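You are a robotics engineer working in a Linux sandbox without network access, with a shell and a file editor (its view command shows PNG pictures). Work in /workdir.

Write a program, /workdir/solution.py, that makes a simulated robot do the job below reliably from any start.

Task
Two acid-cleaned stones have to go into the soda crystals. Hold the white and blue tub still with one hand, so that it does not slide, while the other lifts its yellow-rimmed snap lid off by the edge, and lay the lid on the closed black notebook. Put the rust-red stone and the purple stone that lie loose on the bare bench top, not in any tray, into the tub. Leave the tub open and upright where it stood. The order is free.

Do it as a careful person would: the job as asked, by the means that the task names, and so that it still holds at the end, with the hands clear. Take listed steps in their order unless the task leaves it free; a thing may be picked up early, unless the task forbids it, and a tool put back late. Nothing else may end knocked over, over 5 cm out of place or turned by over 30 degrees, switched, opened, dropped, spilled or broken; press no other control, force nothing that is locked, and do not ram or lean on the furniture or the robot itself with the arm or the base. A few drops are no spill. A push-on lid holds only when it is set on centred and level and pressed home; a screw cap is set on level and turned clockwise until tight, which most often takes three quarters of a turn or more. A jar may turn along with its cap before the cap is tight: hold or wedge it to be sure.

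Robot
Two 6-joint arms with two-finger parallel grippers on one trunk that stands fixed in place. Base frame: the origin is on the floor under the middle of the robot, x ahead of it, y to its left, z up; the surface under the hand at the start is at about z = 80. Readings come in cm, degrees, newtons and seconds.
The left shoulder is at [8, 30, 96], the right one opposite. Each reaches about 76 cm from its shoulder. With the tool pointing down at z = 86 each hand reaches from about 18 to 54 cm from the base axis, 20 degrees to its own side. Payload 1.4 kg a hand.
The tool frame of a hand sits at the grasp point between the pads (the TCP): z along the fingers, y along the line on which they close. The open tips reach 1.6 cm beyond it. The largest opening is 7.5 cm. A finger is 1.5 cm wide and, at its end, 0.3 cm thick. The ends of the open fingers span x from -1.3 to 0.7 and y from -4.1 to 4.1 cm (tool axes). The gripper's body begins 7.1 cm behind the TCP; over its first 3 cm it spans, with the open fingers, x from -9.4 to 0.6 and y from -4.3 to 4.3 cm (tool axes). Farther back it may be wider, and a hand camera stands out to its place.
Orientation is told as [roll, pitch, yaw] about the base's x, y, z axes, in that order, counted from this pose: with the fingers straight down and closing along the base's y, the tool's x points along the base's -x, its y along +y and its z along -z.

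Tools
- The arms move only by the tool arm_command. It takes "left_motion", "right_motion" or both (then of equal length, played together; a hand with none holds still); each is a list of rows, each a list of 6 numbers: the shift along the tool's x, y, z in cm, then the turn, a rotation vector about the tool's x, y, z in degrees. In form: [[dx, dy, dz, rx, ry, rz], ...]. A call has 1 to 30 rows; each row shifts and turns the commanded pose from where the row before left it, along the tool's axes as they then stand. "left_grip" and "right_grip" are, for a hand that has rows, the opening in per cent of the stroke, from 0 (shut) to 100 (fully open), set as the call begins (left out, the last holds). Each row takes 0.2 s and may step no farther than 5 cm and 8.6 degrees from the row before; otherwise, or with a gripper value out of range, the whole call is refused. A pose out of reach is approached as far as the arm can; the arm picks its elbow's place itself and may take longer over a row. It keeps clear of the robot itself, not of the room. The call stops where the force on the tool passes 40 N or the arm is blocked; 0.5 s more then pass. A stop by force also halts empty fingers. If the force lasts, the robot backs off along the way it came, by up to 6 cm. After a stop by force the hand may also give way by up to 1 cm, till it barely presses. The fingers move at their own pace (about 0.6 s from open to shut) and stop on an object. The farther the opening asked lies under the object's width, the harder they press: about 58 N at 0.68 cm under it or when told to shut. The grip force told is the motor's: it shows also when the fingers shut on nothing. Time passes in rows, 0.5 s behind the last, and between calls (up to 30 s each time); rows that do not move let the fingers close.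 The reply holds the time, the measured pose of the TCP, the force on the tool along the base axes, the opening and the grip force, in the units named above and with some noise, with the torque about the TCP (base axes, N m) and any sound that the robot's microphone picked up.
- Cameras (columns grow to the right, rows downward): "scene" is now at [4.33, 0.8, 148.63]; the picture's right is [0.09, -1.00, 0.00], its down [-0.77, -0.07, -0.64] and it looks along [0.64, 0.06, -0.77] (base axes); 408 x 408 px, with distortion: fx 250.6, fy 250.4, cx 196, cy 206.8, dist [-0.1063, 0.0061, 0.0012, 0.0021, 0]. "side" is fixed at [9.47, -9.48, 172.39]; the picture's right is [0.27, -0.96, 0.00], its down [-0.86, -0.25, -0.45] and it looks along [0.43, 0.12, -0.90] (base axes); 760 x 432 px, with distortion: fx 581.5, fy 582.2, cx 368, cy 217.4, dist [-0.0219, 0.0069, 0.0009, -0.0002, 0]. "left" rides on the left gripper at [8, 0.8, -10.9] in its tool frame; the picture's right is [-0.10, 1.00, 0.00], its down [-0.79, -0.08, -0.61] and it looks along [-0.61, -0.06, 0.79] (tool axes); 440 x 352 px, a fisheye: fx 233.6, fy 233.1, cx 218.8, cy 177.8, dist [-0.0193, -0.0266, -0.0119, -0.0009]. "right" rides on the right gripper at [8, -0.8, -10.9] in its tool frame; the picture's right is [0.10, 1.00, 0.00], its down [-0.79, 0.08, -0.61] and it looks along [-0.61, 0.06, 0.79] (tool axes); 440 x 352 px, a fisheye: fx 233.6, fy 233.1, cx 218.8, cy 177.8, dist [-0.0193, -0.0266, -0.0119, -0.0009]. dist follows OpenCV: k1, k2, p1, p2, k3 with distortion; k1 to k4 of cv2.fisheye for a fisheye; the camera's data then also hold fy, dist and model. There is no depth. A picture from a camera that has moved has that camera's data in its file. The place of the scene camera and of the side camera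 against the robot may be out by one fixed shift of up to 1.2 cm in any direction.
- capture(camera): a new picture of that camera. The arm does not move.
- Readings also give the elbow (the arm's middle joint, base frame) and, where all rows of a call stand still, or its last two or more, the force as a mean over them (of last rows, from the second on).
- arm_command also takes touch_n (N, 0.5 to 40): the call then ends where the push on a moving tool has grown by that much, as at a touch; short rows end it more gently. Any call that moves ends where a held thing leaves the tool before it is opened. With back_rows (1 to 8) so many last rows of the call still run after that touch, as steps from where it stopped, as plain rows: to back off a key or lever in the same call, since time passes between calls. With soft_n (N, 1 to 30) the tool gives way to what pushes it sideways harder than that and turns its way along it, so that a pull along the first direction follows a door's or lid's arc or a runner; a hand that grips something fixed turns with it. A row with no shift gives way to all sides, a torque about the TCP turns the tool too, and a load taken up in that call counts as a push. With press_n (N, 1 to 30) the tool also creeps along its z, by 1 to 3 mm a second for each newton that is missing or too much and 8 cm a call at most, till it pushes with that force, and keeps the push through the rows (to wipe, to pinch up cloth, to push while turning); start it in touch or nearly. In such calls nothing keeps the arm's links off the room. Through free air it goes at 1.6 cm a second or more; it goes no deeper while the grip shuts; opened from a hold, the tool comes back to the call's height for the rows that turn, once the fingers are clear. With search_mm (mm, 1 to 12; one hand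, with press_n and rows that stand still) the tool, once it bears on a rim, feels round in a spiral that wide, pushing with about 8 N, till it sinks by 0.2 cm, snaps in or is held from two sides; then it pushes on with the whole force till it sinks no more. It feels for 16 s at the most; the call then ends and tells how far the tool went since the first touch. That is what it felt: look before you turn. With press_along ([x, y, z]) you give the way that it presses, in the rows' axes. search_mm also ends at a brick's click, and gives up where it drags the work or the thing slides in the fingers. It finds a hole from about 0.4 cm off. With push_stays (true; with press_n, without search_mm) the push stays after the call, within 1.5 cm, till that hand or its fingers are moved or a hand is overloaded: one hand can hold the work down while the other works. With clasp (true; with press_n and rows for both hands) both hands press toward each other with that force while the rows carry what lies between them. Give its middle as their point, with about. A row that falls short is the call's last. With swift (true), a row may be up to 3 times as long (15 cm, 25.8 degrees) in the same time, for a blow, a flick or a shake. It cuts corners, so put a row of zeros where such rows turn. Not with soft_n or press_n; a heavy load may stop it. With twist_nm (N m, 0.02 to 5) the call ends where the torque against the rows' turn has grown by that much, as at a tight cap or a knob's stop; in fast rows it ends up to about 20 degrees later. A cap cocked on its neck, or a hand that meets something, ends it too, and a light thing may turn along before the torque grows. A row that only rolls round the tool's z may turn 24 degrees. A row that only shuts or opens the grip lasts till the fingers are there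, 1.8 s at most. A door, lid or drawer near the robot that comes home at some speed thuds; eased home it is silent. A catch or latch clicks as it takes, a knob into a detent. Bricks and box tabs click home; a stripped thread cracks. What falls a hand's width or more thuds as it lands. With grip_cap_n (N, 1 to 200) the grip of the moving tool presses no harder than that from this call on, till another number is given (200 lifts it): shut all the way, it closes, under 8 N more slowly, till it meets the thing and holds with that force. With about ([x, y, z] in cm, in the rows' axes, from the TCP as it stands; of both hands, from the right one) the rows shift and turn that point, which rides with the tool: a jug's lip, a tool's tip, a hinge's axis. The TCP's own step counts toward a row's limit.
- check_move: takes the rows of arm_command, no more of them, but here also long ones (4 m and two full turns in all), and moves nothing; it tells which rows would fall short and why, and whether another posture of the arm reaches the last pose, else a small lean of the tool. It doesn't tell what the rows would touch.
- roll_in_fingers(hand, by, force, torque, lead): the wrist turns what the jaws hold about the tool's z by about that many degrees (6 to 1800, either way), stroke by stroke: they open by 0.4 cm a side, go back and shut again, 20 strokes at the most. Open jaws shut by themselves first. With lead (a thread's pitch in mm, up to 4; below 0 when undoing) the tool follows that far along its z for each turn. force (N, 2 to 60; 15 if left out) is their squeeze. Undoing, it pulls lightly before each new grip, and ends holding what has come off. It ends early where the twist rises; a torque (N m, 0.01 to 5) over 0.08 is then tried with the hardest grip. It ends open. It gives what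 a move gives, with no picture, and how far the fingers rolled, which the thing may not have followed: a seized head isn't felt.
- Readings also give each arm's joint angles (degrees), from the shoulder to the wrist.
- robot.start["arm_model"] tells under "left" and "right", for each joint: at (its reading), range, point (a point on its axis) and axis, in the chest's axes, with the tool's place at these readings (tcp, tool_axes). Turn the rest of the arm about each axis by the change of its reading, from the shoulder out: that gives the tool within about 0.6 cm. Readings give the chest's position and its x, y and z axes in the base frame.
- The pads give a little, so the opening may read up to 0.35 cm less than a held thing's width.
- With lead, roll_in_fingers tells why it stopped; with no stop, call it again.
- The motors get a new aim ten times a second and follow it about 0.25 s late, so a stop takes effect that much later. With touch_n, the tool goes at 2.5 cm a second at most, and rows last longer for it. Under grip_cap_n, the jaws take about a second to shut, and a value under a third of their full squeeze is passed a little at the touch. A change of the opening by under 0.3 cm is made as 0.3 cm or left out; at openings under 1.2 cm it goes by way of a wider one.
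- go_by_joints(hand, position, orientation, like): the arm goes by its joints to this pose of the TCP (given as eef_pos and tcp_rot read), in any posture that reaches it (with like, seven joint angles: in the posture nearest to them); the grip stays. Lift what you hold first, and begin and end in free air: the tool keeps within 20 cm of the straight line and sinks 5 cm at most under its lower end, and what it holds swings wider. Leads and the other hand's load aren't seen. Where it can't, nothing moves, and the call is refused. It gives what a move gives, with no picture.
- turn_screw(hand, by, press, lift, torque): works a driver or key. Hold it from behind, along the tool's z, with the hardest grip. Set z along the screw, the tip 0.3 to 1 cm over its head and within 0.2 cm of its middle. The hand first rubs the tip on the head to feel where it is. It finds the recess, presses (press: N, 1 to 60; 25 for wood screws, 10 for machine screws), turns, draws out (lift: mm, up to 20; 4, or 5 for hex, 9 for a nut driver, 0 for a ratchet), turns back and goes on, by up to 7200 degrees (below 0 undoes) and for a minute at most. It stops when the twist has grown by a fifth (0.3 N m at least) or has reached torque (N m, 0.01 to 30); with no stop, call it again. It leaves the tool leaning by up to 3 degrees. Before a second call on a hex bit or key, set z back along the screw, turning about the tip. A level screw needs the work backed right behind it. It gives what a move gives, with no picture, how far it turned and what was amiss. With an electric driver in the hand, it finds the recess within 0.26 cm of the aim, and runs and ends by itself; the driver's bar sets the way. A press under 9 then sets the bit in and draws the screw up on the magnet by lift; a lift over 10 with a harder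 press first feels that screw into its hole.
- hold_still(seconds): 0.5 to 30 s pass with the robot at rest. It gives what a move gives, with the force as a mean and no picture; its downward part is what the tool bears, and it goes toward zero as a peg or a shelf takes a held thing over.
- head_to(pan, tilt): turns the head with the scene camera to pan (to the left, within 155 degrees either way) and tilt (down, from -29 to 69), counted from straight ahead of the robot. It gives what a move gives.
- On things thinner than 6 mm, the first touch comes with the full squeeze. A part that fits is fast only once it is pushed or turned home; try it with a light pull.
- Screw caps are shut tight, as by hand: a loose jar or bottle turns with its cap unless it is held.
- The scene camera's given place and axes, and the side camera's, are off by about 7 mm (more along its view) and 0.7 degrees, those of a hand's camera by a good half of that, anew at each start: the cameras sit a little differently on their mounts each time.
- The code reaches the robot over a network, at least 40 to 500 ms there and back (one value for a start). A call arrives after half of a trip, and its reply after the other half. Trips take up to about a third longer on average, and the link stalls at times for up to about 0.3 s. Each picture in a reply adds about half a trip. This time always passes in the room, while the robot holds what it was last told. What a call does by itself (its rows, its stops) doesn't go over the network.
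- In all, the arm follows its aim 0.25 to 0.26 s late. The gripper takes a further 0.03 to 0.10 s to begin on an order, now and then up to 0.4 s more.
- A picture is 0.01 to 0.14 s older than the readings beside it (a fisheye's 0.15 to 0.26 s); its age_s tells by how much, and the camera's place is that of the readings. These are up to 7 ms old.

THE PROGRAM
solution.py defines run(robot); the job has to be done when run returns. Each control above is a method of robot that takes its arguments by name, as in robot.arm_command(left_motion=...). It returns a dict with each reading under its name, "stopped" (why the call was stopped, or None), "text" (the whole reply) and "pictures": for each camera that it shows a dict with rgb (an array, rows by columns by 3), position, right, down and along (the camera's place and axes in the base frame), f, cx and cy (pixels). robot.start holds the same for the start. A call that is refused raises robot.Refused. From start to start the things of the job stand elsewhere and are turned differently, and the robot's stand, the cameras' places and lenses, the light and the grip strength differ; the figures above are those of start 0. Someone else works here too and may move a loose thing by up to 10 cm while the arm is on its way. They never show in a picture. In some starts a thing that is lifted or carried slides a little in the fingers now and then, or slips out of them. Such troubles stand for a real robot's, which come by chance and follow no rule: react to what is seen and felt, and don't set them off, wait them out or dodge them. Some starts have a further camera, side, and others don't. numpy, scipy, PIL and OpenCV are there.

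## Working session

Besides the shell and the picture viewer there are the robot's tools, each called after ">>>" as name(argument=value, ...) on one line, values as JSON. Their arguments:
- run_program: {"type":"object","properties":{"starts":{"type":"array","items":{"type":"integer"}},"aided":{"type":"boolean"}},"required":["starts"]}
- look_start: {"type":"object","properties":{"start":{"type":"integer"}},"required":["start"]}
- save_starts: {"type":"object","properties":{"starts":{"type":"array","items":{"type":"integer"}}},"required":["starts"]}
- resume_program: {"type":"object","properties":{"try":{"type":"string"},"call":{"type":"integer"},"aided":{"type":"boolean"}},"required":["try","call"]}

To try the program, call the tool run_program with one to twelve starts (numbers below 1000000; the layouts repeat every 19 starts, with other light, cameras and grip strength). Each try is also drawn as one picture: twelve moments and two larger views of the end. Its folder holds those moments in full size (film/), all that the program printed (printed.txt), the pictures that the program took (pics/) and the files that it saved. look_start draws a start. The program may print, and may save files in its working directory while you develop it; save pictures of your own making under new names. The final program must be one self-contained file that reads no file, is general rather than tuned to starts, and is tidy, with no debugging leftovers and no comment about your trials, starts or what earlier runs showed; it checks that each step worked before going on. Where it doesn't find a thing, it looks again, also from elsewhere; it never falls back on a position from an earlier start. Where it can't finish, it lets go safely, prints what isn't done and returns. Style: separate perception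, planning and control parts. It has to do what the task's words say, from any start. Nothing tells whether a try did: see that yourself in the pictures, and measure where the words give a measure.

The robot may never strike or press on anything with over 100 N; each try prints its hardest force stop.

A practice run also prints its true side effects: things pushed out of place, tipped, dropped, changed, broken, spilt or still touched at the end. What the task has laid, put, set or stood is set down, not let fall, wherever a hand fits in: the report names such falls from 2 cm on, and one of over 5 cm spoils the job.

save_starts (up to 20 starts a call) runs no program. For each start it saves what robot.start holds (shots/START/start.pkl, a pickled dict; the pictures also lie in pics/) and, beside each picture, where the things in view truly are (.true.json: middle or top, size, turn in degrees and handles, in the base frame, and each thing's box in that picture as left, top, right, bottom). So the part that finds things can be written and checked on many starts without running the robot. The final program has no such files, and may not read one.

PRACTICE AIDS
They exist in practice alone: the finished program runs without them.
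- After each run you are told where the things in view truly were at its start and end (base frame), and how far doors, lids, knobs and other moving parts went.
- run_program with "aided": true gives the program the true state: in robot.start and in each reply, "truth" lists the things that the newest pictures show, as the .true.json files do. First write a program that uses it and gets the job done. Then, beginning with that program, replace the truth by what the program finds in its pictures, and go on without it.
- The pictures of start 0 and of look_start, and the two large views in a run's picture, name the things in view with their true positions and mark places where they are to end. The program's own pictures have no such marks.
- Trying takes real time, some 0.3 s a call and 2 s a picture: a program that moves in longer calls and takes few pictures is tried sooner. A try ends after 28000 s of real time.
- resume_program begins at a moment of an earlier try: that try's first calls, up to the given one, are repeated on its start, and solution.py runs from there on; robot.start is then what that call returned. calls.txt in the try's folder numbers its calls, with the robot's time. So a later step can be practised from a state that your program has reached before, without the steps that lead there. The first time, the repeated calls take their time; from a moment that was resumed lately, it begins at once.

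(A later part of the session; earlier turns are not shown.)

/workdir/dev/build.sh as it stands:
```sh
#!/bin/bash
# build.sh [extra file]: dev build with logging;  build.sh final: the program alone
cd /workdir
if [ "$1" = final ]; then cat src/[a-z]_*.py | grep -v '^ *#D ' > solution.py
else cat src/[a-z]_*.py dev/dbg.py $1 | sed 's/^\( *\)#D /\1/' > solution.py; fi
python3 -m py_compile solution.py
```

```bash
cd /workdir/runs/062_start245 && ls pics | grep png | sed -n 24,60p | tr '\n' ' '; cd /workdir; wc -l src/*.py; cat src/g_plan.py
```

```text
100_scene.png 102_scene.png 106_left.png 110_left.png 130_left.png 134_left.png 141_left.png 147_scene.png 150_right.png 155_right.png 179_scene.png 182_left.png 186_right.png 190_right.png 194_left.png 197_left.png 201_left.png 204_left.png 208_right.png 211_right.png 215_scene.png 218_left.png 222_right.png 225_right.png 230_left.png 233_left.png 236_left.png 239_left.png 244_right.png 247_right.png 250_scene.png 253_left.png 257_right.png 260_right.png 265_left.png 268_left.png 271_left.png   113 src/a_geometry.py
   53 src/b_view.py
  281 src/c_bench.py
  161 src/d_tub.py
  109 src/e_lid.py
  116 src/f_kin.py
  308 src/g_plan.py
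  208 src/h_control.py
   97 src/i_rescue.py
  378 src/j_job.py
 1824 total


def hand_points(opening):
    """Points on the gripper and its camera, in tool axes."""
    points = []
    for side in (-1, 1):
        for z in (1.6, 0.8, 0.0, -1.0, -2.0, -3.0, -3.6, -4.2, -4.8, -5.5):
            thickest = np.interp(z, (-5.3, -1.2, 1.6), (2.2, 0.6, 0.3))
            for x, thick in zip(np.linspace(0.7, z - 2.4, 4), np.linspace(thickest, 0.4, 4)):
                points.append((x, side * (opening / 2 + thick), z))
    points += [(x, y, z) for x in (-9.4, -6, -3, 0.6) for y in (-4.5, 0, 4.5) for z in (-6.5, -10, -14)]
    points += [(x, y, z) for x in (3.5, 6.5, 9.6) for y in (-2, 2) for z in (-9.3, -12.5)]
    return np.array(points)


def clearance(pose, opening, cylinders):
    """The least distance between the hand and upright cylinders (x, y, radius, height)."""
    cylinders = cylinders[flat_distance(cylinders, pose.p) < 25]
    points = (pose.p + hand_points(opening) @ pose.R.T)[:, None]
    beside = flat_distance(points, cylinders) - cylinders[:, 2]
    above = points[..., 2] - BENCH - cylinders[:, 3]
    inside = np.minimum(np.maximum(beside, above), 0)
    return (np.hypot(np.maximum(beside, 0), np.maximum(above, 0)) + inside).min(initial=99.0)


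def cylinder(place, radius, height):
    return np.array([[place[0], place[1], radius, height]])


def stone_cylinder(stone):
    return cylinder(stone.place, STONE_R + 0.2, STONE_HEIGHT)


def notebook_cylinders(notebook):
    """The notebook with the lid on it."""
    grid = product(*(np.linspace(1.5 - half, half - 1.5, 8) for half in NOTEBOOK_HALF), [0])
    return np.vstack([cylinder(notebook.p + notebook.R @ point, 2.0, NOTEBOOK_TOP + 1) for point in grid])


def shifted(cylinders, by):
    return cylinders + np.r_[by[:2], 0, 0]


# Poses at the tub are given in its own frame: the origin under its middle, z along its axis.
# Phi is the azimuth of a place on its wall.

def brace_pose(azimuth, dip, gap=0.0):
    """The open fingers as a V round the wall, just clear of the lid's skirt."""
    height = LID_BOTTOM - 0.1 - 0.6 * np.tan(np.radians(45 + dip))
    distance = np.sqrt(wall_radius(height) ** 2 - (FULL_OPENING / 2) ** 2) + 0.34 + gap
    R = aim(azimuth, dip)
    return Pose(UP * height - heading(azimuth) * distance - R @ [-0.9, 0, 1.6], R)


def brace_lookout(brace):
    return Pose(UP * 17 - heading(brace.azimuth) * 15, aim(brace.azimuth, brace.dip + 16))


def thumb_tip(pose, opening):
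    """The corner of the lower fingertip that bears on the wall."""
    return pose.p + pose.R @ [0.7, -np.sign(pose.R[2, 1]) * (opening / 2 + 0.3), 1.6]


def thumb_pose(phi, dip, gap=0.0, height=8.8):
    """The shut fingers, one above the other, with a corner at the wall under the skirt.

    They are rolled so that the upper one, as they open, rises just clear of the wall into the skirt."""
    rolled = [aim(phi - 180 + THUMB_SLANT, dip, roll) for roll in np.arange(-120, -60, 0.5)]
    R = min(rolled, key=lambda R: abs(np.sign(R[2, 1]) * R[:, 1] @ heading(phi) - np.sin(np.radians(7.0))))
    return Pose(heading(phi) * (wall_radius(height) + gap) + UP * height - thumb_tip(Pose(np.zeros(3), R), 0.0), R)


def thumb_seated(thumb, pose, opening):
    """Whether the fingertip, at pose in the tub's frame, bears on the wall at the place meant."""
    tip = thumb_tip(pose, opening)
    return abs(azimuth_of(tip) - thumb.phi) < 9 and 7.9 < tip[2] < 9.6


def thumb_lookout(thumb):
    azimuth = thumb.phi - 180 + THUMB_SLANT
    return Pose(UP * 17 - heading(azimuth - 10) * 14, aim(azimuth, 24, -90))


def pinch_pose(phi, dip, radius, height):
    """The fingers, one above the other, with the middle between their tips at radius and height."""
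    R = aim(phi - 175, dip, -90)
    return Pose(heading(phi) * radius + UP * height - 1.6 * R[:, 2], R)


Brace = namedtuple("Brace", "azimuth dip")
Thumb = namedtuple("Thumb", "phi dip")
Pinch = namedtuple("Pinch", "phi dip")
OpeningPlan = namedtuple("OpeningPlan", "brace thumb pinch")


def plan_opening(left, right, left_foot, right_foot, obstacles, tried=()):
    """From where the right hand braces the tub, and where the left one pries and then pinches the lid.

    The two hands are to push as nearly in line as they can, and unlike the plans tried.
    Each arm has its own reading of the tub's foot; the obstacles are given from the foot."""
    def fits(arm, foot, opening, poses):
        return (min(clearance(moved(pose, BENCH * UP), opening, obstacles) for pose in poses[:2]) > 0.5
                and arm.reaches([moved(pose, foot) for pose in poses]))

    @cache
    def pries(thumb):
        pose = thumb_pose(*thumb)
        return (fits(left, left_foot, 2.0, [pose, thumb_pose(*thumb, 3.0), thumb_lookout(thumb)])
                and left.can_press(moved(pose, left_foot), -CLAMP_FORCES[-1] * heading(thumb.phi), np.zeros(3)))

    @cache
    def pinches(pinch):
        return fits(left, left_foot, 2.6, [pinch_pose(*pinch, *place) for place in ((5.5, 11), (9, 11), (9, 16))])

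    @cache
    def braces(brace):
        pose, push = brace_pose(*brace), heading(brace.azimuth)
        return (fits(right, right_foot, FULL_OPENING, [pose, brace_pose(*brace, 4.0), brace_lookout(brace)])
                and right.can_press(moved(pose, right_foot), CLAMP_FORCES[-1] * push, 5.7 * push))

    def cost(pair):
        brace, thumb = pair
        again = sum(abs(plan.thumb.phi - thumb.phi) < 6 for plan in tried)
        return thumb.phi - brace.azimuth + abs(thumb.phi - 92) / 8 + (thumb.dip - 8) / 4 + (24 - brace.dip) / 4 + 4 * again

    thumbs = [Thumb(*values) for values in product(range(68, 101, 4), (8, 12, 16, 20))]
    pairs = [(Brace(thumb.phi - slack, dip), thumb) for thumb in thumbs for slack in range(0, 29, 4) for dip in (24, 20, 16)]
    for brace, thumb in sorted(pairs, key=cost):
        if braces(brace) and pries(thumb):
            options = (Pinch(thumb.phi + more, dip) for dip in (8, 12, 16, 20) for more in (16, 8, 24, 0, 32, 40))
            pinch = next(filter(pinches, options), None)
            if pinch:
                return OpeningPlan(brace, thumb, pinch)
    raise Trouble("the tub stands where the two hands can't take it between them")


def lay_pose(azimuth, height):
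    """In the notebook's levelled frame: the TCP at height over the cover, the lid sloping down from it over the middle."""
    return Pose(UP * (NOTEBOOK_TOP + height) - LID_AHEAD * np.cos(np.radians(30)) * heading(azimuth), aim(azimuth, 30, -90))


def plan_lay(left, notebook, clutter):
    """The azimuth from which the left hand lays the lid down with most room."""
    def merit(azimuth):
        return min(clearance(moved(lay_pose(azimuth, 2), notebook.p), 2.4, clutter), 3) - abs(azimuth + 45) / 60

    for azimuth in sorted(range(-75, 16, 15), key=merit, reverse=True):
        if left.reaches([moved(lay_pose(azimuth, height), notebook.p) for height in (2, 8, 18)]):
            return azimuth
    raise Trouble("the notebook lies out of the left hand's reach")


# A lid that has slipped is got back along a path of poses. Each path begins with one high up and one to look from.

def best_path(arm, options, opening, obstacles, tried):
    """Of pairs of a cost and a path, the best path that is free, in reach and unlike those tried; None if there is none."""
    rated = []
    for cost, path in options:
        room = min(clearance(pose, opening, obstacles) for pose in path)
        if room > 0.5:
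            rated.append((cost - min(room, 2.5) + 2 * sum(pose_gap(path[2], other[2]) < 12 for other in tried), path))
    return next((path for _, path in sorted(rated, key=lambda item: item[0]) if arm.reaches(path)), None)


def edge_pinches(lid, foot):
    """Ways to pinch a raised or leaning lid by its edge and lift it away from the tub; off the rim it goes straight up."""
    away = 3 * heading(azimuth_of(lid.p - foot))
    lifts = (4.5 * UP + away * (flat_distance(lid.p, foot) > TUB_RIM_R), 6 * UP + away)
    for flip, phi, dip in product((0, np.pi), range(0, 360, 15), (0, 9, -9, 18)):
        frame = Pose(lid.p, lid.R @ turn([flip, 0, 0]))
        far, before, at = (placed(frame, pinch_pose(phi, dip, LID_R + gap, 0)) for gap in (6, 3, -1.1))
        high = moved(far, max(BENCH + 17 - far.p[2], 0) * UP)
        yield abs(dip) / 15, [high, before, at] + [moved(at, lift) for lift in lifts]


def skirt_pinches(lid, notebook, foot):
    """Ways to pinch the skirt of an upturned lid from above and set it down on the notebook."""
    carry = (notebook.p - lid.p) * [1, 1, 0]
    rise = 4.0 if flat_distance(lid.p + np.linspace(0.15, 1)[:, None] * carry, foot).min() > 10.5 else 13.0
    for phi, side, dip in product(range(0, 360, 15), (-90, 90), (68, 60, 52, 45)):
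        R, skirt = aim(phi + side, dip), lid.p + (LID_R - 0.1) * heading(phi)
        at = Pose(skirt - R @ FINGERTIP, R)
        on_cover = beyond_notebook(notebook, skirt + 2 * heading(phi)) < 1 and beyond_notebook(notebook, lid.p) > 0
        steps = (0 * UP, rise * UP, carry + rise * UP, carry + NOTEBOOK_TOP * UP)
        yield (68 - dip) / 16 + 3 * on_cover, stone_lookouts(skirt, R) + [moved(at, step) for step in steps]


def pushes(lid, notebook, bearing):
    """Ways to push a lid that lies partly on the notebook wholly onto it.

    The shut fingertips first feel for the cover beyond the lid; in pushing they step up onto it."""
    for along, offset, dip in product((-4, -2, 0, 2, 4), range(-60, 61, 20), (68, 58, 48)):
        goal, R = notebook.p + along * notebook.R[:, 0], aim(bearing + offset, dip)
        way = heading(azimuth_of(goal - lid.p))
        tips = np.vstack([lid.p + (LID_R + 3.5) * way, np.linspace(lid.p - (LID_R + 1.6) * way, goal - LID_R * way, 12)])
        outside = beyond_notebook(notebook, tips)
        tips[:, 2] = BENCH + np.interp(outside, (0.8, 2.8), (NOTEBOOK_TOP, 0))
        if beyond_notebook(notebook, lid.p + 2 * way) < beyond_notebook(notebook, lid.p) - 1 and outside[0] < -1.5:
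            cost = (68 - dip) / 16 + abs(offset) / 70 + flat_distance(goal, lid.p) / 6
            yield cost, stone_lookouts(lid.p, R) + [Pose(tip - R @ FINGERTIP, R) for tip in tips]


def grasp_pose(stone, R):
    """The open fingers round a stone with this middle, their tips just above the bench.

    They reach a little past it, since a stone that is taken short is squeezed out."""
    tcp = stone + 0.7 * heading(azimuth_of(R[:, 2])) - R @ HELD_STONE
    tcp[2] = stone[2] - STONE_HEIGHT / 2 + 0.1 - (R @ FINGERTIP)[2]
    return Pose(tcp, R)


def place_after_touch(eye, stone, bench):
    """Where a stone that was seen from eye lies, now that the fingers have met the bench at this height.

    Fingers that meet it late are tipped up, and then the camera has placed the stone short."""
    place = at_height(eye, stone, bench + STONE_HEIGHT / 2)
    return place + 0.9 * np.clip(BENCH + 0.2 - bench, -0.5, 1.2) * heading(azimuth_of(place - eye))


def lookout(place, R, height, back):
    """Above a place and short of it by back, or by as much as keeps it well inside the hand camera's picture.

    The higher the hand, the flatter it has to be held."""
    azimuth, dip = azimuth_of(R[:, 2]), np.degrees(np.arcsin(-R[2, 2]))
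    dip = min(dip, 55) if height > 10 else dip
    eye = aim(0, dip) @ HAND_CAMERA
    back = max(back, (height + eye[2]) / np.tan(np.radians(dip - 9)) + eye[0])
    return Pose(place + UP * height - heading(azimuth) * back, aim(azimuth, dip))


def stone_lookouts(stone, R):
    return [lookout(stone, R, 15, 6), lookout(stone, R, 7, 3)]


Grasp = namedtuple("Grasp", "merit R opening")


def plan_grasp(arm, stone, obstacles, tried=()):
    """How to take a stone with most room for the hand, unlike the tool axes tried; None if it is out of reach."""
    options = []
    for dip, offset, opening in product((68, 60, 52, 46, 41, 37), range(-70, 71, 10), (FULL_OPENING, 6.5)):
        R = aim(arm.bearing(stone) + offset, dip)
        grasp = grasp_pose(stone, R)
        path = [grasp, moved(grasp, 3 * UP), stone_lookouts(stone, R)[1]]
        room = min(clearance(pose, opening, obstacles) for pose in path)
        cost = (68 - dip) / 16 + max(44 - dip, 0) / 5 + abs(offset) / 70 + (FULL_OPENING - opening)
        cost += 2 * sum(np.linalg.norm(turn_vector(R.T @ other)) < 0.4 for other in tried)
        options.append(Grasp(2 * min(room, 2.5) + 5 * min(room - 0.5, 0) - cost, R, opening))
    for option in sorted(options, key=lambda option: -option.merit):
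        beyond = grasp_pose(stone + 1.3 * unit(stone - arm.points[0]) - 1.5 * UP, option.R)
        if arm.reaches([beyond, moved(beyond, 5 * UP)] + stone_lookouts(stone, option.R)):
            return option
    return None


Release = namedtuple("Release", "height pose")


def tub_lookout(R):
    return lookout(TUB_HEIGHT * UP, R, 9.5, 4)


def plan_release(arm, foot, width):
    """Where in the tub to let go of a stone: as low as the wall allows. None if the arm can't get inside."""
    azimuth, sway = arm.bearing(foot), 0.4
    spots = np.array([heading(azimuth) * ahead + UP * height
                      for height in np.arange(5.6, TUB_HEIGHT - 1.0, 0.1) for ahead in np.arange(-1, 1.7, 0.2)])
    options = []
    for dip in (72, 66, 61, 56, 52, 48, 44, 40, 35):
        R = aim(azimuth, dip)
        points = spots[:, None] + (hand_points(width + RELEASE_GAP + 2 * sway) - HELD_STONE) @ R.T
        radius, above = np.hypot(points[..., 0], points[..., 1]), np.maximum(points[..., 2] - TUB_HEIGHT, 0)
        inside = np.maximum(wall_radius(points[..., 2] - above) - 0.15 - radius, 0)
        room = np.hypot(above, np.where(radius < 8, inside, radius - 8)).min(1)
        if room.max() > 0.5:
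            spot = spots[np.where(room > 0.5, spots[:, 2] - room, np.inf).argmin()]
            options.append(Release(spot[2], Pose(spot - R @ HELD_STONE, R)))
    for option in sorted(options, key=lambda option: option.height):
        beyond = moved(option.pose, foot + heading(azimuth))
        if arm.reaches([beyond, over_rim(beyond, foot), moved(tub_lookout(beyond.R), foot)]):
            return option
    return None


def over_rim(pose, foot=np.zeros(3)):
    return Pose(np.r_[pose.p[:2], foot[2] + TUB_HEIGHT + 3.6], pose.R)


def search_lookouts(arms, foot):
    """Pairs of an arm and a pose from which its camera sees a part of the bench, first the part behind the tub."""
    for spot in [foot + 13 * heading(azimuth_of(foot))] + [np.array([x, y, BENCH]) for y in (-12, 12, 36, -36) for x in (44, 62)]:
        for arm in sorted(arms, key=lambda arm: flat_distance(spot, arm.kinematics.points[0])):
            pose = lookout(spot, aim(arm.kinematics.bearing(spot), 55), 20, 13)
            if arm.kinematics.reaches([pose]):
                yield arm, spot, pose
                break


def plan_handover(giver, taker, near, obstacles, front):
    """A free place on the bench at which one arm can leave a stone for the other, and the giver's axes there."""
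    places = [np.array([x, y, near[2]]) for x in np.arange(max(44, front + 8), 62, 3) for y in range(-21, 25, 3)]
    for free in (12, 8):
        for place in sorted(places, key=lambda place: flat_distance(place, near) + flat_distance(place, taker.points[0]) * 1.5):
            if (flat_distance(obstacles, place) - obstacles[:, 2]).min() > free:
                plans = [plan_grasp(arm, place, obstacles) for arm in (giver, taker)]
                if all(plans) and min(plan.merit for plan in plans) > 3:
                    return place, plans[0].R
    raise Trouble("there is no free place that both hands reach")
```

```bash
cd /workdir; ls src; ls dev | tr '\n' ' '
```

```text
a_geometry.py
b_view.py
c_bench.py
d_tub.py
e_lid.py
f_kin.py
g_plan.py
h_control.py
i_rescue.py
j_job.py
base0.py base1.py build.sh cam.py caps.py data.py dbg.py final_a.py fuzz.py kin.py last.sh lib.py log.sh mk.sh multi.py new1.py outl.py picks.sh pry.sh set1 sheet.py stat.py sub.py sum.sh t1.py t10.py t11.py t12.py t13.py t14.py t15.py t16.py t17.py t18.py t19.py t2.py t20.py t21.py t22.py t23.py t24.py t25.py t26.py t27.py t28.py t29.py t3.py t30.py t31.py t32.py t33.py t34.py t35.py t36.py t37.py t4.py t40.py t41.py t42.py t43.py t44.py t45.py t46.py t47.py t48.py t5.py t50.py t51.py t52.py t6.py t60.py t61.py t7.py t8.py t9.py tubfit.py x.py x1.py x2.py x3.py x4.py xp.py 
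```

```bash
cd /workdir; cat src/j_job.py
```

```text
Option = namedtuple("Option", "merit stone arm grasp obstacles direct")


class Job:
    """The steps of the job, and what is known to be done."""

    ROUNDS, PRIES, RESCUES = 24, 10, 6
    HEAD_POSES = ((5, 52), (20, 46), (-10, 58))

    def __init__(self, robot):
        self.link = Link(robot)
        self.left, self.right = self.arms = Arm(self.link, "left"), Arm(self.link, "right")
        self.scene, self.scene_error = None, np.zeros(3)
        self.lid_loose, self.pried, self.pinch_depth = False, [], 0.4
        self.lifted, self.foot_by_hands = False, None
        self.rescue, self.rescues_left = LidRescue(self.left), self.RESCUES
        self.stowed = set()
        self.origin, self.tried, self.doubted, self.lost_over_tub = None, [], [], set()

    def undone(self):
        lid = [] if self.scene and lid_on_notebook(self.scene) else ["the lid isn't on the notebook"]
        return lid + [f"the {kind} isn't in the tub" for kind in STONES if kind not in self.stowed]

    def work(self):
        """Look and take the next step, till nothing is left to do."""
        for _ in range(self.ROUNDS):
            try:
                self.prepare()
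                self.survey()
                self.align_head()
                if not self.undone():
                    return
                self.next_step()
            except Trouble as trouble:
                print(f"Looking again, as {trouble}.")
                #D D('TROUBLE',trouble)

    def leave(self):
        """Set down what a hand still holds, and take both hands clear."""
        for arm, step in product(self.arms, (self.unload, Arm.retire)):
            try:
                step(arm)
            except Trouble as trouble:
                print(f"On leaving, {trouble}.")

    def unload(self, arm):
        if arm.load == "lid":
            self.lay_lid(insist=False)
        elif arm.load:
            self.put_down(arm, *self.origin)

    def next_step(self):
        holder = next((arm for arm in self.arms if arm.load), None)
        if holder and holder.load == "lid":
            self.lay_lid()
        elif holder:
            self.put_in(holder)
        elif self.scene.covered:
            self.open_tub()
        elif self.rescues_left and not lid_on_notebook(self.scene):
            self.rescue_lid()
        elif len(self.stowed) < len(STONES):
            self.move_stone()
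        else:
            raise Stuck("the lid lies where the hands can't get it onto the notebook")

    def prepare(self):
        """Take the hands clear, and learn how their cameras sit."""
        for arm in self.arms:
            arm.retire()
            if not arm.holds():
                arm.load = None
            arm.calibrate()

    def survey(self):
        """Read the bench from the head camera."""
        for pan, tilt in self.HEAD_POSES:
            self.link.call("head_to", pan=pan, tilt=tilt)
            try:
                self.scene = read_scene(View(self.link.picture("scene"), self.scene_error), self.scene, self.lifted)
            except Trouble as trouble:
                missed = trouble
                #D D('missed',trouble)
            else:
                #D scene=self.scene; D('scene',LAST['share'],'foot',scene.foot[:2],'nb',scene.notebook.p[:2],'lid',scene.lid,*[f'{s.kind[:4]} {s.place[:2]} {s.score:.2f}' for s in scene.stones if s.kind])
                return
        raise missed

    def align_head(self):
        """Bring the head's view in line with the hands' readings, once these have placed the tub."""
        foot, self.foot_by_hands = self.foot_by_hands, None
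        if foot is not None and flat_distance(foot, self.scene.foot) < 5:
            self.scene_error = self.scene_error + (foot - self.scene.foot) * [1, 1, 0]
            self.survey()

    # ---- the lid

    @property
    def lid_state(self):
        return "ajar" if self.lid_loose else "shut"

    def brace(self, brace, tub):
        """Set the right hand's open fingers round the tub."""
        tub = self.right.servo(self.lid_state, tub, brace_pose(*brace, 4.0), 1.5)
        for _ in range(3):
            for gap in (1.2, 0.1):
                goal = brace_pose(*brace, gap)
                tub = self.right.servo(self.lid_state, tub, goal, 0.3 * (1 + gap))
            if np.linalg.norm(within(tub, self.right.pose).p - goal.p) < 0.7:
                return tub
        raise Trouble("the right hand doesn't come to rest at the tub")

    def clamp_holds(self, clamp, thumb, tub):
        """Raise the clamp's force in stages, as long as the tub stands straight between the hands."""
        force = CLAMP_FORCES[min(len(self.pried), len(CLAMP_FORCES) - 1)]
        #D D('force',force)
        clamp.press(0.25 * force)
        for share in (0.55, 1.0):
            clamp.press(share * force)
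            clamped = self.left.spot_tub("shut", tub)
            #D clamped and THUMB(self,clamped)
            if (clamped is None or lean_between(clamped, tub) > 3.5
                    or not thumb_seated(thumb, within(clamped, self.left.pose), self.left.opening)):
                return False
        return True

    def spread_thumb(self):
        """Open the left fingers bit by bit, the lower one staying where it is, till the lid pops."""
        opening, upward = 0.06, np.sign(self.left.pose.R[2, 1])
        for wider in (0.6, 1.05, 1.45, 1.8, 2.15, 2.5):
            self.left.play([[0.0, float(upward * (wider - opening) / 4), 0.0, 0.0, 0.0, 0.0]] * 2 + [STILL] * 3, wider)
            opening = wider
            if "pop" in self.link.sounds:
                break
        #D D('pried',self.link.sounds,opening)

    def pry(self, plan, tub):
        """Clamp the tub between the hands and push the lid's edge up."""
        left, outward = self.left, heading(plan.thumb.phi)
        for gap, tolerance in ((3.0, 1.5), (1.0, 0.3), (0.05, 0.3)):
            tub = left.servo("shut", tub, thumb_pose(*plan.thumb, gap), tolerance, opening=0.15)
        clamp = Clamp(left, self.right, -tub.R @ outward, heading(plan.brace.azimuth))
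        self.link.sounds = ""
        try:
            if self.clamp_holds(clamp, plan.thumb, tub):
                self.spread_thumb()
                #D "pop" in self.link.sounds or THUMB(self,left.see_tub('ajar',tub))
        finally:
            self.pried.append(plan)
            clamp.press(5.0)
            clamp.press(-1.0)
            self.lid_loose = "pop" in self.link.sounds
            left.shift(2 * outward)
        return left.see_tub(self.lid_state, tub)

    def lift_lid(self, pinch, tub, braced):
        """Pinch the loosened lid by its edge and lift it off."""
        left, outward = self.left, heading(pinch.phi)
        for radius, tolerance in ((7.2, 0.4), (5.55, 0.3)):
            tub = left.servo("ajar", tub, pinch_pose(*pinch, radius, 11.1), tolerance, opening=2.6)
        left.shift(-self.pinch_depth * outward, SLOW)
        left.take("lid")
        self.lifted = True
        #D D('pinched',left.opening)
        left.shift(3.5 * UP, SLOW)
        if left.opening < THINNEST["lid"]:
            self.pinch_depth = min(self.pinch_depth + 0.4, 1.6)
        elif not self.right.sees_standing("ajar", braced):
            self.lid_loose = self.lifted = False
            left.shift(-3.5 * UP, SLOW)
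            left.let_go(2.6)
            raise Trouble("the tub rises with its lid")
        left.shift(2.5 * UP + 3 * outward, SLOW)
        #D self.link.picture('left'); D('lifted',left.opening)
        left.check_load()

    def lay_lid(self, offset=0.0, insist=True):
        """Lay the lid on the notebook, which the left hand expects at offset from where the head saw it."""
        left = self.left
        azimuth = plan_lay(left.kinematics, self.scene.notebook, self.scene.clutter)
        notebook = moved(self.scene.notebook, offset)
        left.swing(moved(lay_pose(azimuth, 18), notebook.p), CAREFUL)
        for height in (13, 9):
            left.line(placed(levelled(notebook), lay_pose(azimuth, height)))
            view, hidden = left.look()
            seen = fit_notebook(view, notebook, 8, hidden)
            #D D('notebook',LAST['share'],azimuth,*([] if seen is None else [seen.p,np.degrees(seen.R[:2,2])]),left.opening)
            if seen is None and height == 13 and insist:
                raise Trouble("the notebook isn't where it was seen")
            notebook = seen or notebook
        left.line(placed(levelled(notebook), lay_pose(azimuth, 5.8)), SLOW)
        left.let_go(2.2)
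        left.line(placed(levelled(notebook), lay_pose(azimuth, 2.3)), SLOW)
        #D self.link.picture('left'); D('low')
        left.shift(-3.5 * heading(azimuth), SLOW)

    def open_tub(self):
        left, right, foot = self.left, self.right, self.scene.foot
        obstacles = shifted(np.vstack([self.scene.clutter] + [stone_cylinder(stone) for stone in self.scene.stones]), -foot)
        plan = plan_opening(left.kinematics, right.kinematics, foot, foot, obstacles, self.pried)
        right.swing(moved(brace_lookout(plan.brace), foot), opening=FULL_OPENING)
        left.swing(moved(thumb_lookout(plan.thumb), foot), opening=0.15)
        tub, braced = (arm.see_tub(self.lid_state, upright(foot), 5.5) for arm in self.arms)
        while True:
            if len(self.pried) >= self.PRIES:
                raise Stuck("the lid doesn't come loose")
            plan = plan_opening(left.kinematics, right.kinematics, tub.p, braced.p, obstacles, self.pried)
            #D D(plan)
            braced = self.brace(plan.brace, braced)
            if not self.lid_loose:
                tub = self.pry(plan, tub)
            if self.lid_loose:
                break
        self.foot_by_hands = (tub.p + braced.p) / 2
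        self.lift_lid(plan.pinch, tub, braced)
        self.lay_lid((tub.p - foot) * [1, 1, 0])

    def rescue_lid(self):
        self.rescues_left -= 1
        if not self.rescue.attempt(self.scene):
            self.rescues_left //= 3
            raise Trouble("no way to the loose lid is free")
        if self.left.load:
            self.lay_lid()

    # ---- the stones

    def see_stone(self, arm, stone, reach, surely):
        """The picture, and the sighting in it that matches stone; unless surely, it may seem of neither kind."""
        view, hidden = arm.look()
        stones = stones_close_by(view, hidden, stone.place, reach)
        #D D(arm.side,'near',stone.place,*[f'{str(s.kind)[:4]} {s.place[:2]}' for s in stones])
        for kind in (stone.kind, DIM) if surely else (stone.kind, DIM, None):
            alike = [other for other in stones if other.kind == kind]
            if alike:
                return view, min(alike, key=lambda other: flat_distance(other.place, stone.place))
        raise Trouble(f"the {stone.kind} isn't where it was seen")

    def other(self, arm):
        return self.left if arm is self.right else self.right

    def approach(self, arm, stone, grasp, obstacles):
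        """Close in on a stone, looking twice; the grasp, the last picture and the stone's place in it."""
        try:
            arm.swing(stone_lookouts(stone.place, grasp.R)[0], opening=grasp.opening)
            first = self.see_stone(arm, stone, 5.5, surely=False)[1]
            # The stone may have been moved, or this arm's readings may place everything a little aside.
            obstacles = np.vstack([obstacles, shifted(obstacles, first.place - stone.place)])
            grasp = plan_grasp(arm.kinematics, first.place, obstacles, self.tried) or grasp
            #D D('  regrasp',AD(grasp.R),grasp.opening,grasp.merit)
            for pose in stone_lookouts(first.place, grasp.R):
                arm.line(pose, opening=grasp.opening)
            view, second = self.see_stone(arm, first._replace(kind=stone.kind), 3.5, surely=first.kind is None)
        except Trouble:
            self.doubted.append(stone.place)
            raise
        finally:
            self.tried.append(grasp.R)
        return grasp, view, second.place

    def pick(self, arm, stone, grasp, obstacles):
        """Take a stone off the bench; the result is how far the arm's readings place it from the sighting."""
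        self.other(arm).retire()
        grasp, view, place = self.approach(arm, stone, grasp, obstacles)
        arm.line(moved(grasp_pose(place, grasp.R), 2.4 * UP))
        bench = arm.touch_down(5.5)
        place = place_after_touch(view.p, place, bench)
        arm.line(moved(grasp_pose(place, grasp.R), 0.5 * UP), SLOW)
        arm.settle(grasp_pose(place, grasp.R))
        #D self.link.picture(arm.side); D('at stone',arm.pose.p-grasp_pose(place, grasp.R).p)
        arm.take(stone.kind)
        self.origin = Pose(place, grasp.R)
        #D held = arm.opening
        arm.shift(3 * UP, SLOW)
        #D self.link.picture(arm.side); D('held',held,arm.opening)
        arm.check_load()
        self.tried = []
        for pose in stone_lookouts(place, grasp.R)[::-1]:
            arm.line(pose)
        return place - stone.place

    def put_in(self, arm):
        kind, release = arm.load, plan_release(arm.kinematics, self.scene.foot, arm.opening)
        if release is None:
            self.put_down(arm, *self.origin)
            raise Trouble(f"the {arm.side} hand can't get into the tub")
        arm.swing(moved(tub_lookout(release.pose.R), self.scene.foot), 2.2)
        tub = arm.see_tub("open", upright(self.scene.foot), 5.5)
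        release = plan_release(arm.kinematics, tub.p, arm.opening) or release
        #D D('release',release.height,release.pose.p,AD(release.pose.R))
        above = over_rim(release.pose)
        self.lost_over_tub.add(kind)
        tub = arm.servo("open", tub, above, 0.4)
        #D HELD(arm,tub,kind)
        arm.line(placed(tub, release.pose), SLOW)
        #D t=arm.spot_tub('open',tub); t and D('in',within(t,arm.pose).p-release.pose.p,arm.opening)
        width = arm.opening
        arm.let_go(width + RELEASE_GAP)
        self.stowed.add(kind)
        #D D('opened',arm.opening-width)
        arm.grip(width + 0.3)  # spread fingers can wedge in the rim and take the tub along
        arm.line(placed(tub, above), SLOW)
        if not arm.sees_standing("open", tub):
            #D D('TUB CAME ALONG')
            arm.line(placed(tub, release.pose), SLOW)
            arm.grip(width - 0.7)
            arm.line(placed(tub, above), SLOW)
        #D D('out')

    def put_down(self, arm, place, R):
        arm.swing(stone_lookouts(place, R)[0], 2.2)
        arm.line(moved(grasp_pose(place, R), 2.5 * UP))
        arm.touch_down(6.0)
        arm.let_go(FULL_OPENING)

    def options(self, sightings):
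        """The ways to take the stones that are still to be moved, the best first."""
        def belief(stone):
            return stone.score - 0.15 * sum(flat_distance(place, stone.place) < 2.5 for place in self.doubted)

        scene, options = self.scene, []
        releases = {arm: plan_release(arm.kinematics, scene.foot, 3.8) for arm in self.arms}
        heights = {arm: release.height if release else np.inf for arm, release in releases.items()}
        likeliest = {stone.kind: stone for stone in sorted(sightings, key=belief)}
        for stone, arm in product(likeliest.values(), self.arms):
            if stone.kind in set(STONES) - self.stowed and belief(stone) > 0.5:
                others = [stone_cylinder(other) for other in scene.stones if flat_distance(other.place, stone.place) > 4]
                clutter = np.vstack([scene.clutter, notebook_cylinders(scene.notebook)])
                obstacles = np.vstack([clutter[flat_distance(clutter, stone.place) > 3.2],
                                       cylinder(scene.foot, TUB_RIM_R, TUB_HEIGHT)] + others)
                grasp = plan_grasp(arm.kinematics, stone.place, obstacles, self.tried)
                direct = heights[arm] <= max(HIGHEST_RELEASE, heights[self.other(arm)] + 1)
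                if grasp:
                    merit = 15 * min(belief(stone), 0.85) + grasp.merit - (min(heights[arm], 9) if direct else 11)
                    options.append(Option(merit, stone, arm, grasp, obstacles, direct))
        return sorted(options, key=lambda option: -option.merit)

    def search(self):
        """Seek with the hands' cameras what the head camera doesn't show."""
        for arm, spot, pose in search_lookouts(self.arms, self.scene.foot):
            self.other(arm).retire()
            arm.swing(pose, opening=FULL_OPENING)
            stones = stones_round(*arm.look(), spot, 15)
            #D D(arm.side,'near',spot,*[f'{str(s.kind)[:4]} {s.place[:2]} {s.score:.2f}' for s in stones])
            options = self.options(stones)
            if options:
                return options
        return []

    def move_stone(self):
        options = self.options(self.scene.stones) or self.search()
        if not options:
            self.stowed |= self.lost_over_tub
            self.doubted = []
            raise Trouble("no stone is found on the bench")
        _, stone, arm, grasp, obstacles, direct = options[0]
        self.lost_over_tub.discard(stone.kind)
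        #D D('pick',stone.kind,arm.side,AD(grasp.R),grasp.opening,grasp.merit,'direct' if direct else 'relay')
        if direct:
            self.pick(arm, stone, grasp, obstacles)
            self.put_in(arm)
        else:
            place, R = plan_handover(arm.kinematics, self.other(arm).kinematics, stone.place, obstacles, self.scene.front)
            #D D('handover',place,AD(R))
            self.put_down(arm, place + self.pick(arm, stone, grasp, obstacles), R)


def run(robot):
    job = Job(robot)
    #D job.ROUNDS=14
    try:
        job.work()
    except Stuck as stuck:
        print(f"Giving up, as {stuck}.")
    job.leave()
    print("Not done: " + "; ".join(job.undone()) + "." if job.undone() else "Done.")
```

```bash
cd /workdir; cat src/h_control.py; cat dev/dbg.py
```

```text
# ======================================================================================
# Control
# ======================================================================================

STILL = [0.0] * 6
FAST, CAREFUL, SLOW = 3.3, 1.5, 0.5  # cm a row
THINNEST = {"lid": 0.3, **dict.fromkeys(STONES, 1.8)}
OUTLINES = {"lid": [(x, y, z + LID_AHEAD) for x, z, _ in circle(LID_R + 1, count=12) for y in (-1, 1)],
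            **dict.fromkeys(STONES, list(product((-3, 3), (-2.5, 2.5), (-1.5, 3))))}


class Link:
    """The robot with its newest readings."""

    def __init__(self, robot):
        self.robot, self.readings = robot, robot.start
        self.sounds = ""

    def call(self, control, **arguments):
        try:
            reply = getattr(self.robot, control)(**arguments)
        except self.robot.Refused as refusal:
            raise Trouble(f"{control} was refused: {refusal}") from refusal
        if "left_eef_pos" in reply:
            self.readings = reply
        self.sounds += " ".join(line for line in reply["text"].splitlines() if line.startswith("heard"))
        return reply

    def picture(self, camera):
        return self.call("capture", camera=camera)["pictures"][camera]


class Arm:
    def __init__(self, link, side):
        self.link, self.side = link, side
        start = link.robot.start
        self.kinematics = Kinematics(start["arm_model"][side], np.array(start["chest position"]))
        self.camera_error, self.lag = np.zeros(3), np.zeros(6)
        self.load = None

    @property
    def pose(self):
        readings = self.link.readings
        R = Rotation.from_euler("xyz", readings[f"{self.side}_tcp_rot"], degrees=True).as_matrix()
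        return Pose(np.array(readings[f"{self.side}_eef_pos"], float), R @ np.diag([-1.0, 1.0, -1.0]))

    @property
    def joints(self):
        return np.array(self.link.readings[f"{self.side}_joint angles"], float)[self.kinematics.used]

    @property
    def opening(self):
        return self.link.readings[f"{self.side}_gripper_width"]

    def play(self, rows, opening=None, **options):
        if opening is not None:
            options[f"{self.side}_grip"] = float(np.clip(100 * opening / FULL_OPENING, 0, 100))
        for first in range(0, len(rows), 30):
            reply = self.link.call("arm_command", **{f"{self.side}_motion": rows[first:first + 30]}, **options)
            if reply["stopped"]:
                raise Trouble(f"the {self.side} arm {reply['stopped']}")

    def grip(self, opening, **options):
        self.play([STILL] * 5, opening, **options)

    def take(self, name):
        self.grip(0.0)
        self.load = name

    def holds(self):
        return self.load is not None and self.opening >= THINNEST[self.load]

    def check_load(self):
        if self.load and not self.holds():
            name, self.load = self.load, None
            raise Trouble(f"the {self.side} hand has lost the {name}")

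    def let_go(self, opening):
        self.check_load()
        self.load = None
        self.grip(opening)

    def trace(self, path, opening=None):
        """Lead the hand along a path of poses, taking up each joint's play where it turns back."""
        arm = self.kinematics
        q = arm.refine(self.pose, self.joints, 0)[0]
        aims = [arm.leading(self.pose, q, self.lag)]
        for pose in path:
            before, q = q, arm.refine(pose, q, 0)[0]
            self.lag = np.clip(self.lag + 6 * (q - before), -arm.play(pose), arm.play(pose))
            aims += straight_path(aims[-1], arm.leading(pose, q, self.lag), 4.0)
        self.play(rows_along(aims), opening)

    def line(self, goal, pace=CAREFUL, opening=None):
        self.trace(straight_path(self.pose, goal, pace), opening)

    def shift(self, by, pace=CAREFUL, opening=None):
        self.line(moved(self.pose, by), pace, opening)

    def swing(self, goal, pace=FAST, opening=None):
        """Go to goal by the joints; for changes of posture in free air."""
        q = self.kinematics.solve(goal, self.joints)
        if q is None:
            raise Trouble(f"the {self.side} arm can't reach {np.round(goal.p)}")
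        #D low=[(P.p+hand_points(7.5)@P.R.T)[:,2].min() for P in map(self.kinematics.forward,np.linspace(self.joints,q,15))]
        #D if min(low)<min(low[0],low[-1])-1 and min(low)<95: D('SWING SAGS',np.array([low[0],min(low),low[-1]]))
        self.trace(paced_joint_path(self.kinematics, self.joints, q, pace), opening)

    def settle(self, goal, within_cm=0.25):
        """Go the last bit to goal against the joints' friction."""
        for _ in range(3):
            self.line(goal, SLOW)
            if np.linalg.norm(self.pose.p - goal.p) < within_cm:
                break

    def touch_down(self, most):
        """Lower the hand in steps till it stays behind, and ease off again; the height of its tips at the touch."""
        step, heights = 0.6, [self.pose.p[2]]
        for count in range(1, int(most / step) + 3):
            self.shift(-step * UP, SLOW)
            heights.append(self.pose.p[2])
            if count > 1 and heights[-3] - heights[-1] < 0.25:
                tips = (self.pose.p + self.pose.R @ FINGERTIP)[2]
                #D D('touch',tips,-np.diff(heights),np.round(self.link.readings[self.side+'_ft_force']))
                self.shift((count * step - heights[0] + heights[-1]) * UP, SLOW)
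                return tips
        raise Trouble(f"the {self.side} hand doesn't find the bench")

    def withdraw(self):
        """Draw the fingers back out of whatever they are at, and rise."""
        pose = self.pose
        if pose.p[2] < BENCH + 16:
            self.shift(-4 * pose.R[:, 2])
            rise = max(BENCH + 17 - self.pose.p[2], 0)
            self.shift(rise * (UP - 0.2 * heading(azimuth_of(pose.R[:, 2]))), FAST)

    def retire(self):
        if np.linalg.norm(self.pose.p - ready_pose(self.side).p) > 5:
            self.withdraw()
            self.swing(ready_pose(self.side, -90 if self.load == "lid" else 0), CAREFUL if self.load else FAST)

    def look(self):
        """A picture from the hand at rest, and the part of it that the hand and its load cover."""
        self.play([STILL])
        self.check_load()
        view = View(self.link.picture(self.side), self.pose.R @ self.camera_error)
        return view, finger_mask(view, self.pose, self.opening, OUTLINES.get(self.load))

    def calibrate(self):
        """Learn from the open fingertips how the camera sits, unless that is known."""
        for roll in (0, 30):
            if self.camera_error.any() or self.load:
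                return
            self.swing(ready_pose(self.side, roll), opening=FULL_OPENING)
            error = camera_error(self.look()[0], self.pose, self.opening)
            #D D('camera error',self.side,error)
            if error is not None:
                self.camera_error = error

    def spot_tub(self, state, near, reach=2.4):
        """The tub's frame as this arm's readings place it; None if it isn't seen."""
        view, hidden = self.look()
        tub = find_tub(view, state, near, reach, hidden)
        #D D(self.side,state,LAST['share'],*([] if tub is None else ['foot',tub.p,'tilt',np.degrees(tub.R[:2,2]),'tcp',within(tub,self.pose).p]))
        return tub and levelled(tub)

    def see_tub(self, state, near, reach=2.4):
        tub = self.spot_tub(state, near, reach)
        if tub is None:
            raise Trouble(f"the {self.side} hand doesn't see the tub where it stood")
        return tub

    def sees_standing(self, state, tub):
        """Whether the tub still stands as this hand saw it before."""
        now = self.spot_tub(state, tub)
        return now is not None and abs(now.p[2] - tub.p[2]) < 1.2 and lean_between(now, tub) < 7

    def servo(self, state, tub, goal, within_cm, opening=None):
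        """Bring the hand to a pose in the tub's frame, looking after each move; the tub's frame as last seen."""
        for _ in range(3):
            self.line(placed(tub, goal), opening=opening)
            tub = self.see_tub(state, tub)
            if np.linalg.norm(within(tub, self.pose).p - goal.p) < within_cm:
                break
        return tub


class Clamp:
    """The two soft arms pressing the tub between them, from where they stand."""

    def __init__(self, left, right, left_push, right_push):
        self.link, self.arms = left.link, (left, right)
        self.rest = [arm.joints for arm in self.arms]
        self.aims = [arm.joints + arm.lag for arm in self.arms]
        self.pushes = (left_push, right_push - 0.1 * UP)
        self.lines = (1.5 * left.pose.R[:, 2], 5.7 * right_push)
        left.lag = right.lag = np.zeros(6)

    def press(self, force):
        aims = [arm.kinematics.loaded(q, force * push, line)
                for arm, q, push, line in zip(self.arms, self.rest, self.pushes, self.lines)]
        motions = {f"{arm.side}_motion": rows_along(joint_path(arm.kinematics, old, new, 4)) + [STILL] * 2
                   for arm, old, new in zip(self.arms, self.aims, aims)}
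        self.aims = aims
        stopped = self.link.call("arm_command", **motions)["stopped"]
        if stopped:
            raise Trouble(f"pressing the tub {stopped}")

# ---- development only
import pickle as _pk
np.set_printoptions(precision=2,suppress=True,linewidth=200)
_LOG=[]; TRUTH={}
_call=Link.call
def _logged(self,control,**a):
    r=_call(self,control,**a)
    for t in r.get('truth') or []: TRUTH[t['name']]=t
    if control=='capture':
        _LOG.append(dict(cam=a['camera'],pic=r['pictures'][a['camera']],r={k:v for k,v in self.readings.items() if k!='pictures'},truth=r.get('truth')))
        _pk.dump(_LOG[-1],open(f'cap{len(_LOG)-1:03d}.pkl','wb'))
    if r.get('stopped'): D('  STOP',r['stopped'][:90])
    for l in r['text'].splitlines():
        if 'short by' in l: D('  SHORT',l[:5],l[l.find('(')+1:][:90])
        elif l.startswith('heard') and 'pop' not in l: D('  ',l[:100])
    return r
Link.call=_logged
_out=open('dbg.txt','w'); _old={}
def D(*a):
    t=''
    for k,n in (('T','soda crystals tub'),('L','lid'),('J','field-found jasper'),('F','field-found fluorite'),('N','notebook')):
        if n in TRUTH:
            v=(TRUTH[n]['centre'],TRUTH[n].get('tilt'))
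            if _old.get(k)!=v: t+=f' {k}{v[0]}/{v[1]}'.replace(', ',' '); _old[k]=v
    print(f'[{len(_LOG)-1}]',*[f'{x:.2f}' if isinstance(x,float) else ' '.join(str(x).split()) for x in a],'|'+t if t else '',file=_out,flush=True)
LAST={}
def AD(R): return f'az{azimuth_of(R[:,2]):.0f}/dip{np.degrees(-np.arcsin(R[2,2])):.0f}'
def THUMB(job,tub):
    P=within(tub,job.left.pose); t=thumb_tip(P,job.left.opening); up=np.sign(P.R[2,1])*P.R[:,1]; r=job.link.readings
    D(f'  thumb w{job.left.opening} phi{azimuth_of(t):.0f} gap{np.hypot(*t[:2])-wall_radius(t[2]):.2f} h{t[2]:.2f} lean{np.degrees(np.arcsin(up@heading(azimuth_of(t)))):.1f}',np.round(r['left_ft_force']),np.round(r['right_ft_force']))
def HELD(arm,tub,kind):
    n='field-found '+('fluorite' if kind.startswith('purple') else 'jasper')
    if n in TRUTH:
        P=within(tub,arm.pose); T=np.array(TRUTH['soda crystals tub']['centre'])-UP*5.35
        D('HELD',(np.array(TRUTH[n]['centre'])-T-P.p)@P.R)
```

```bash
cd /workdir; dev/build.sh; cat dev/sum.sh
```

```text
#!/bin/bash
# sum.sh run : troubles and notable events per start
for d in /workdir/runs/$1_start*; do s=${d##*start}; echo -n "$s(L$((s%19))): pries $(grep -c '\] pried' $d/dbg.txt)/$(grep -c '\] force' $d/dbg.txt) picks $(grep -c '\] pick ' $d/dbg.txt) opened $(grep '\] opened' $d/dbg.txt | awk '{printf "%s ",$3}')"; grep -E "TROUBLE|STOP|CAME|SAGS|heard" $d/dbg.txt | grep -v pried | sed -E 's/\|.*//; s/TROUBLE the/!!/; s/ +/ /g' | cut -c1-80 | uniq | head -${N:-6} | tr '\n' ';'; echo; done
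```

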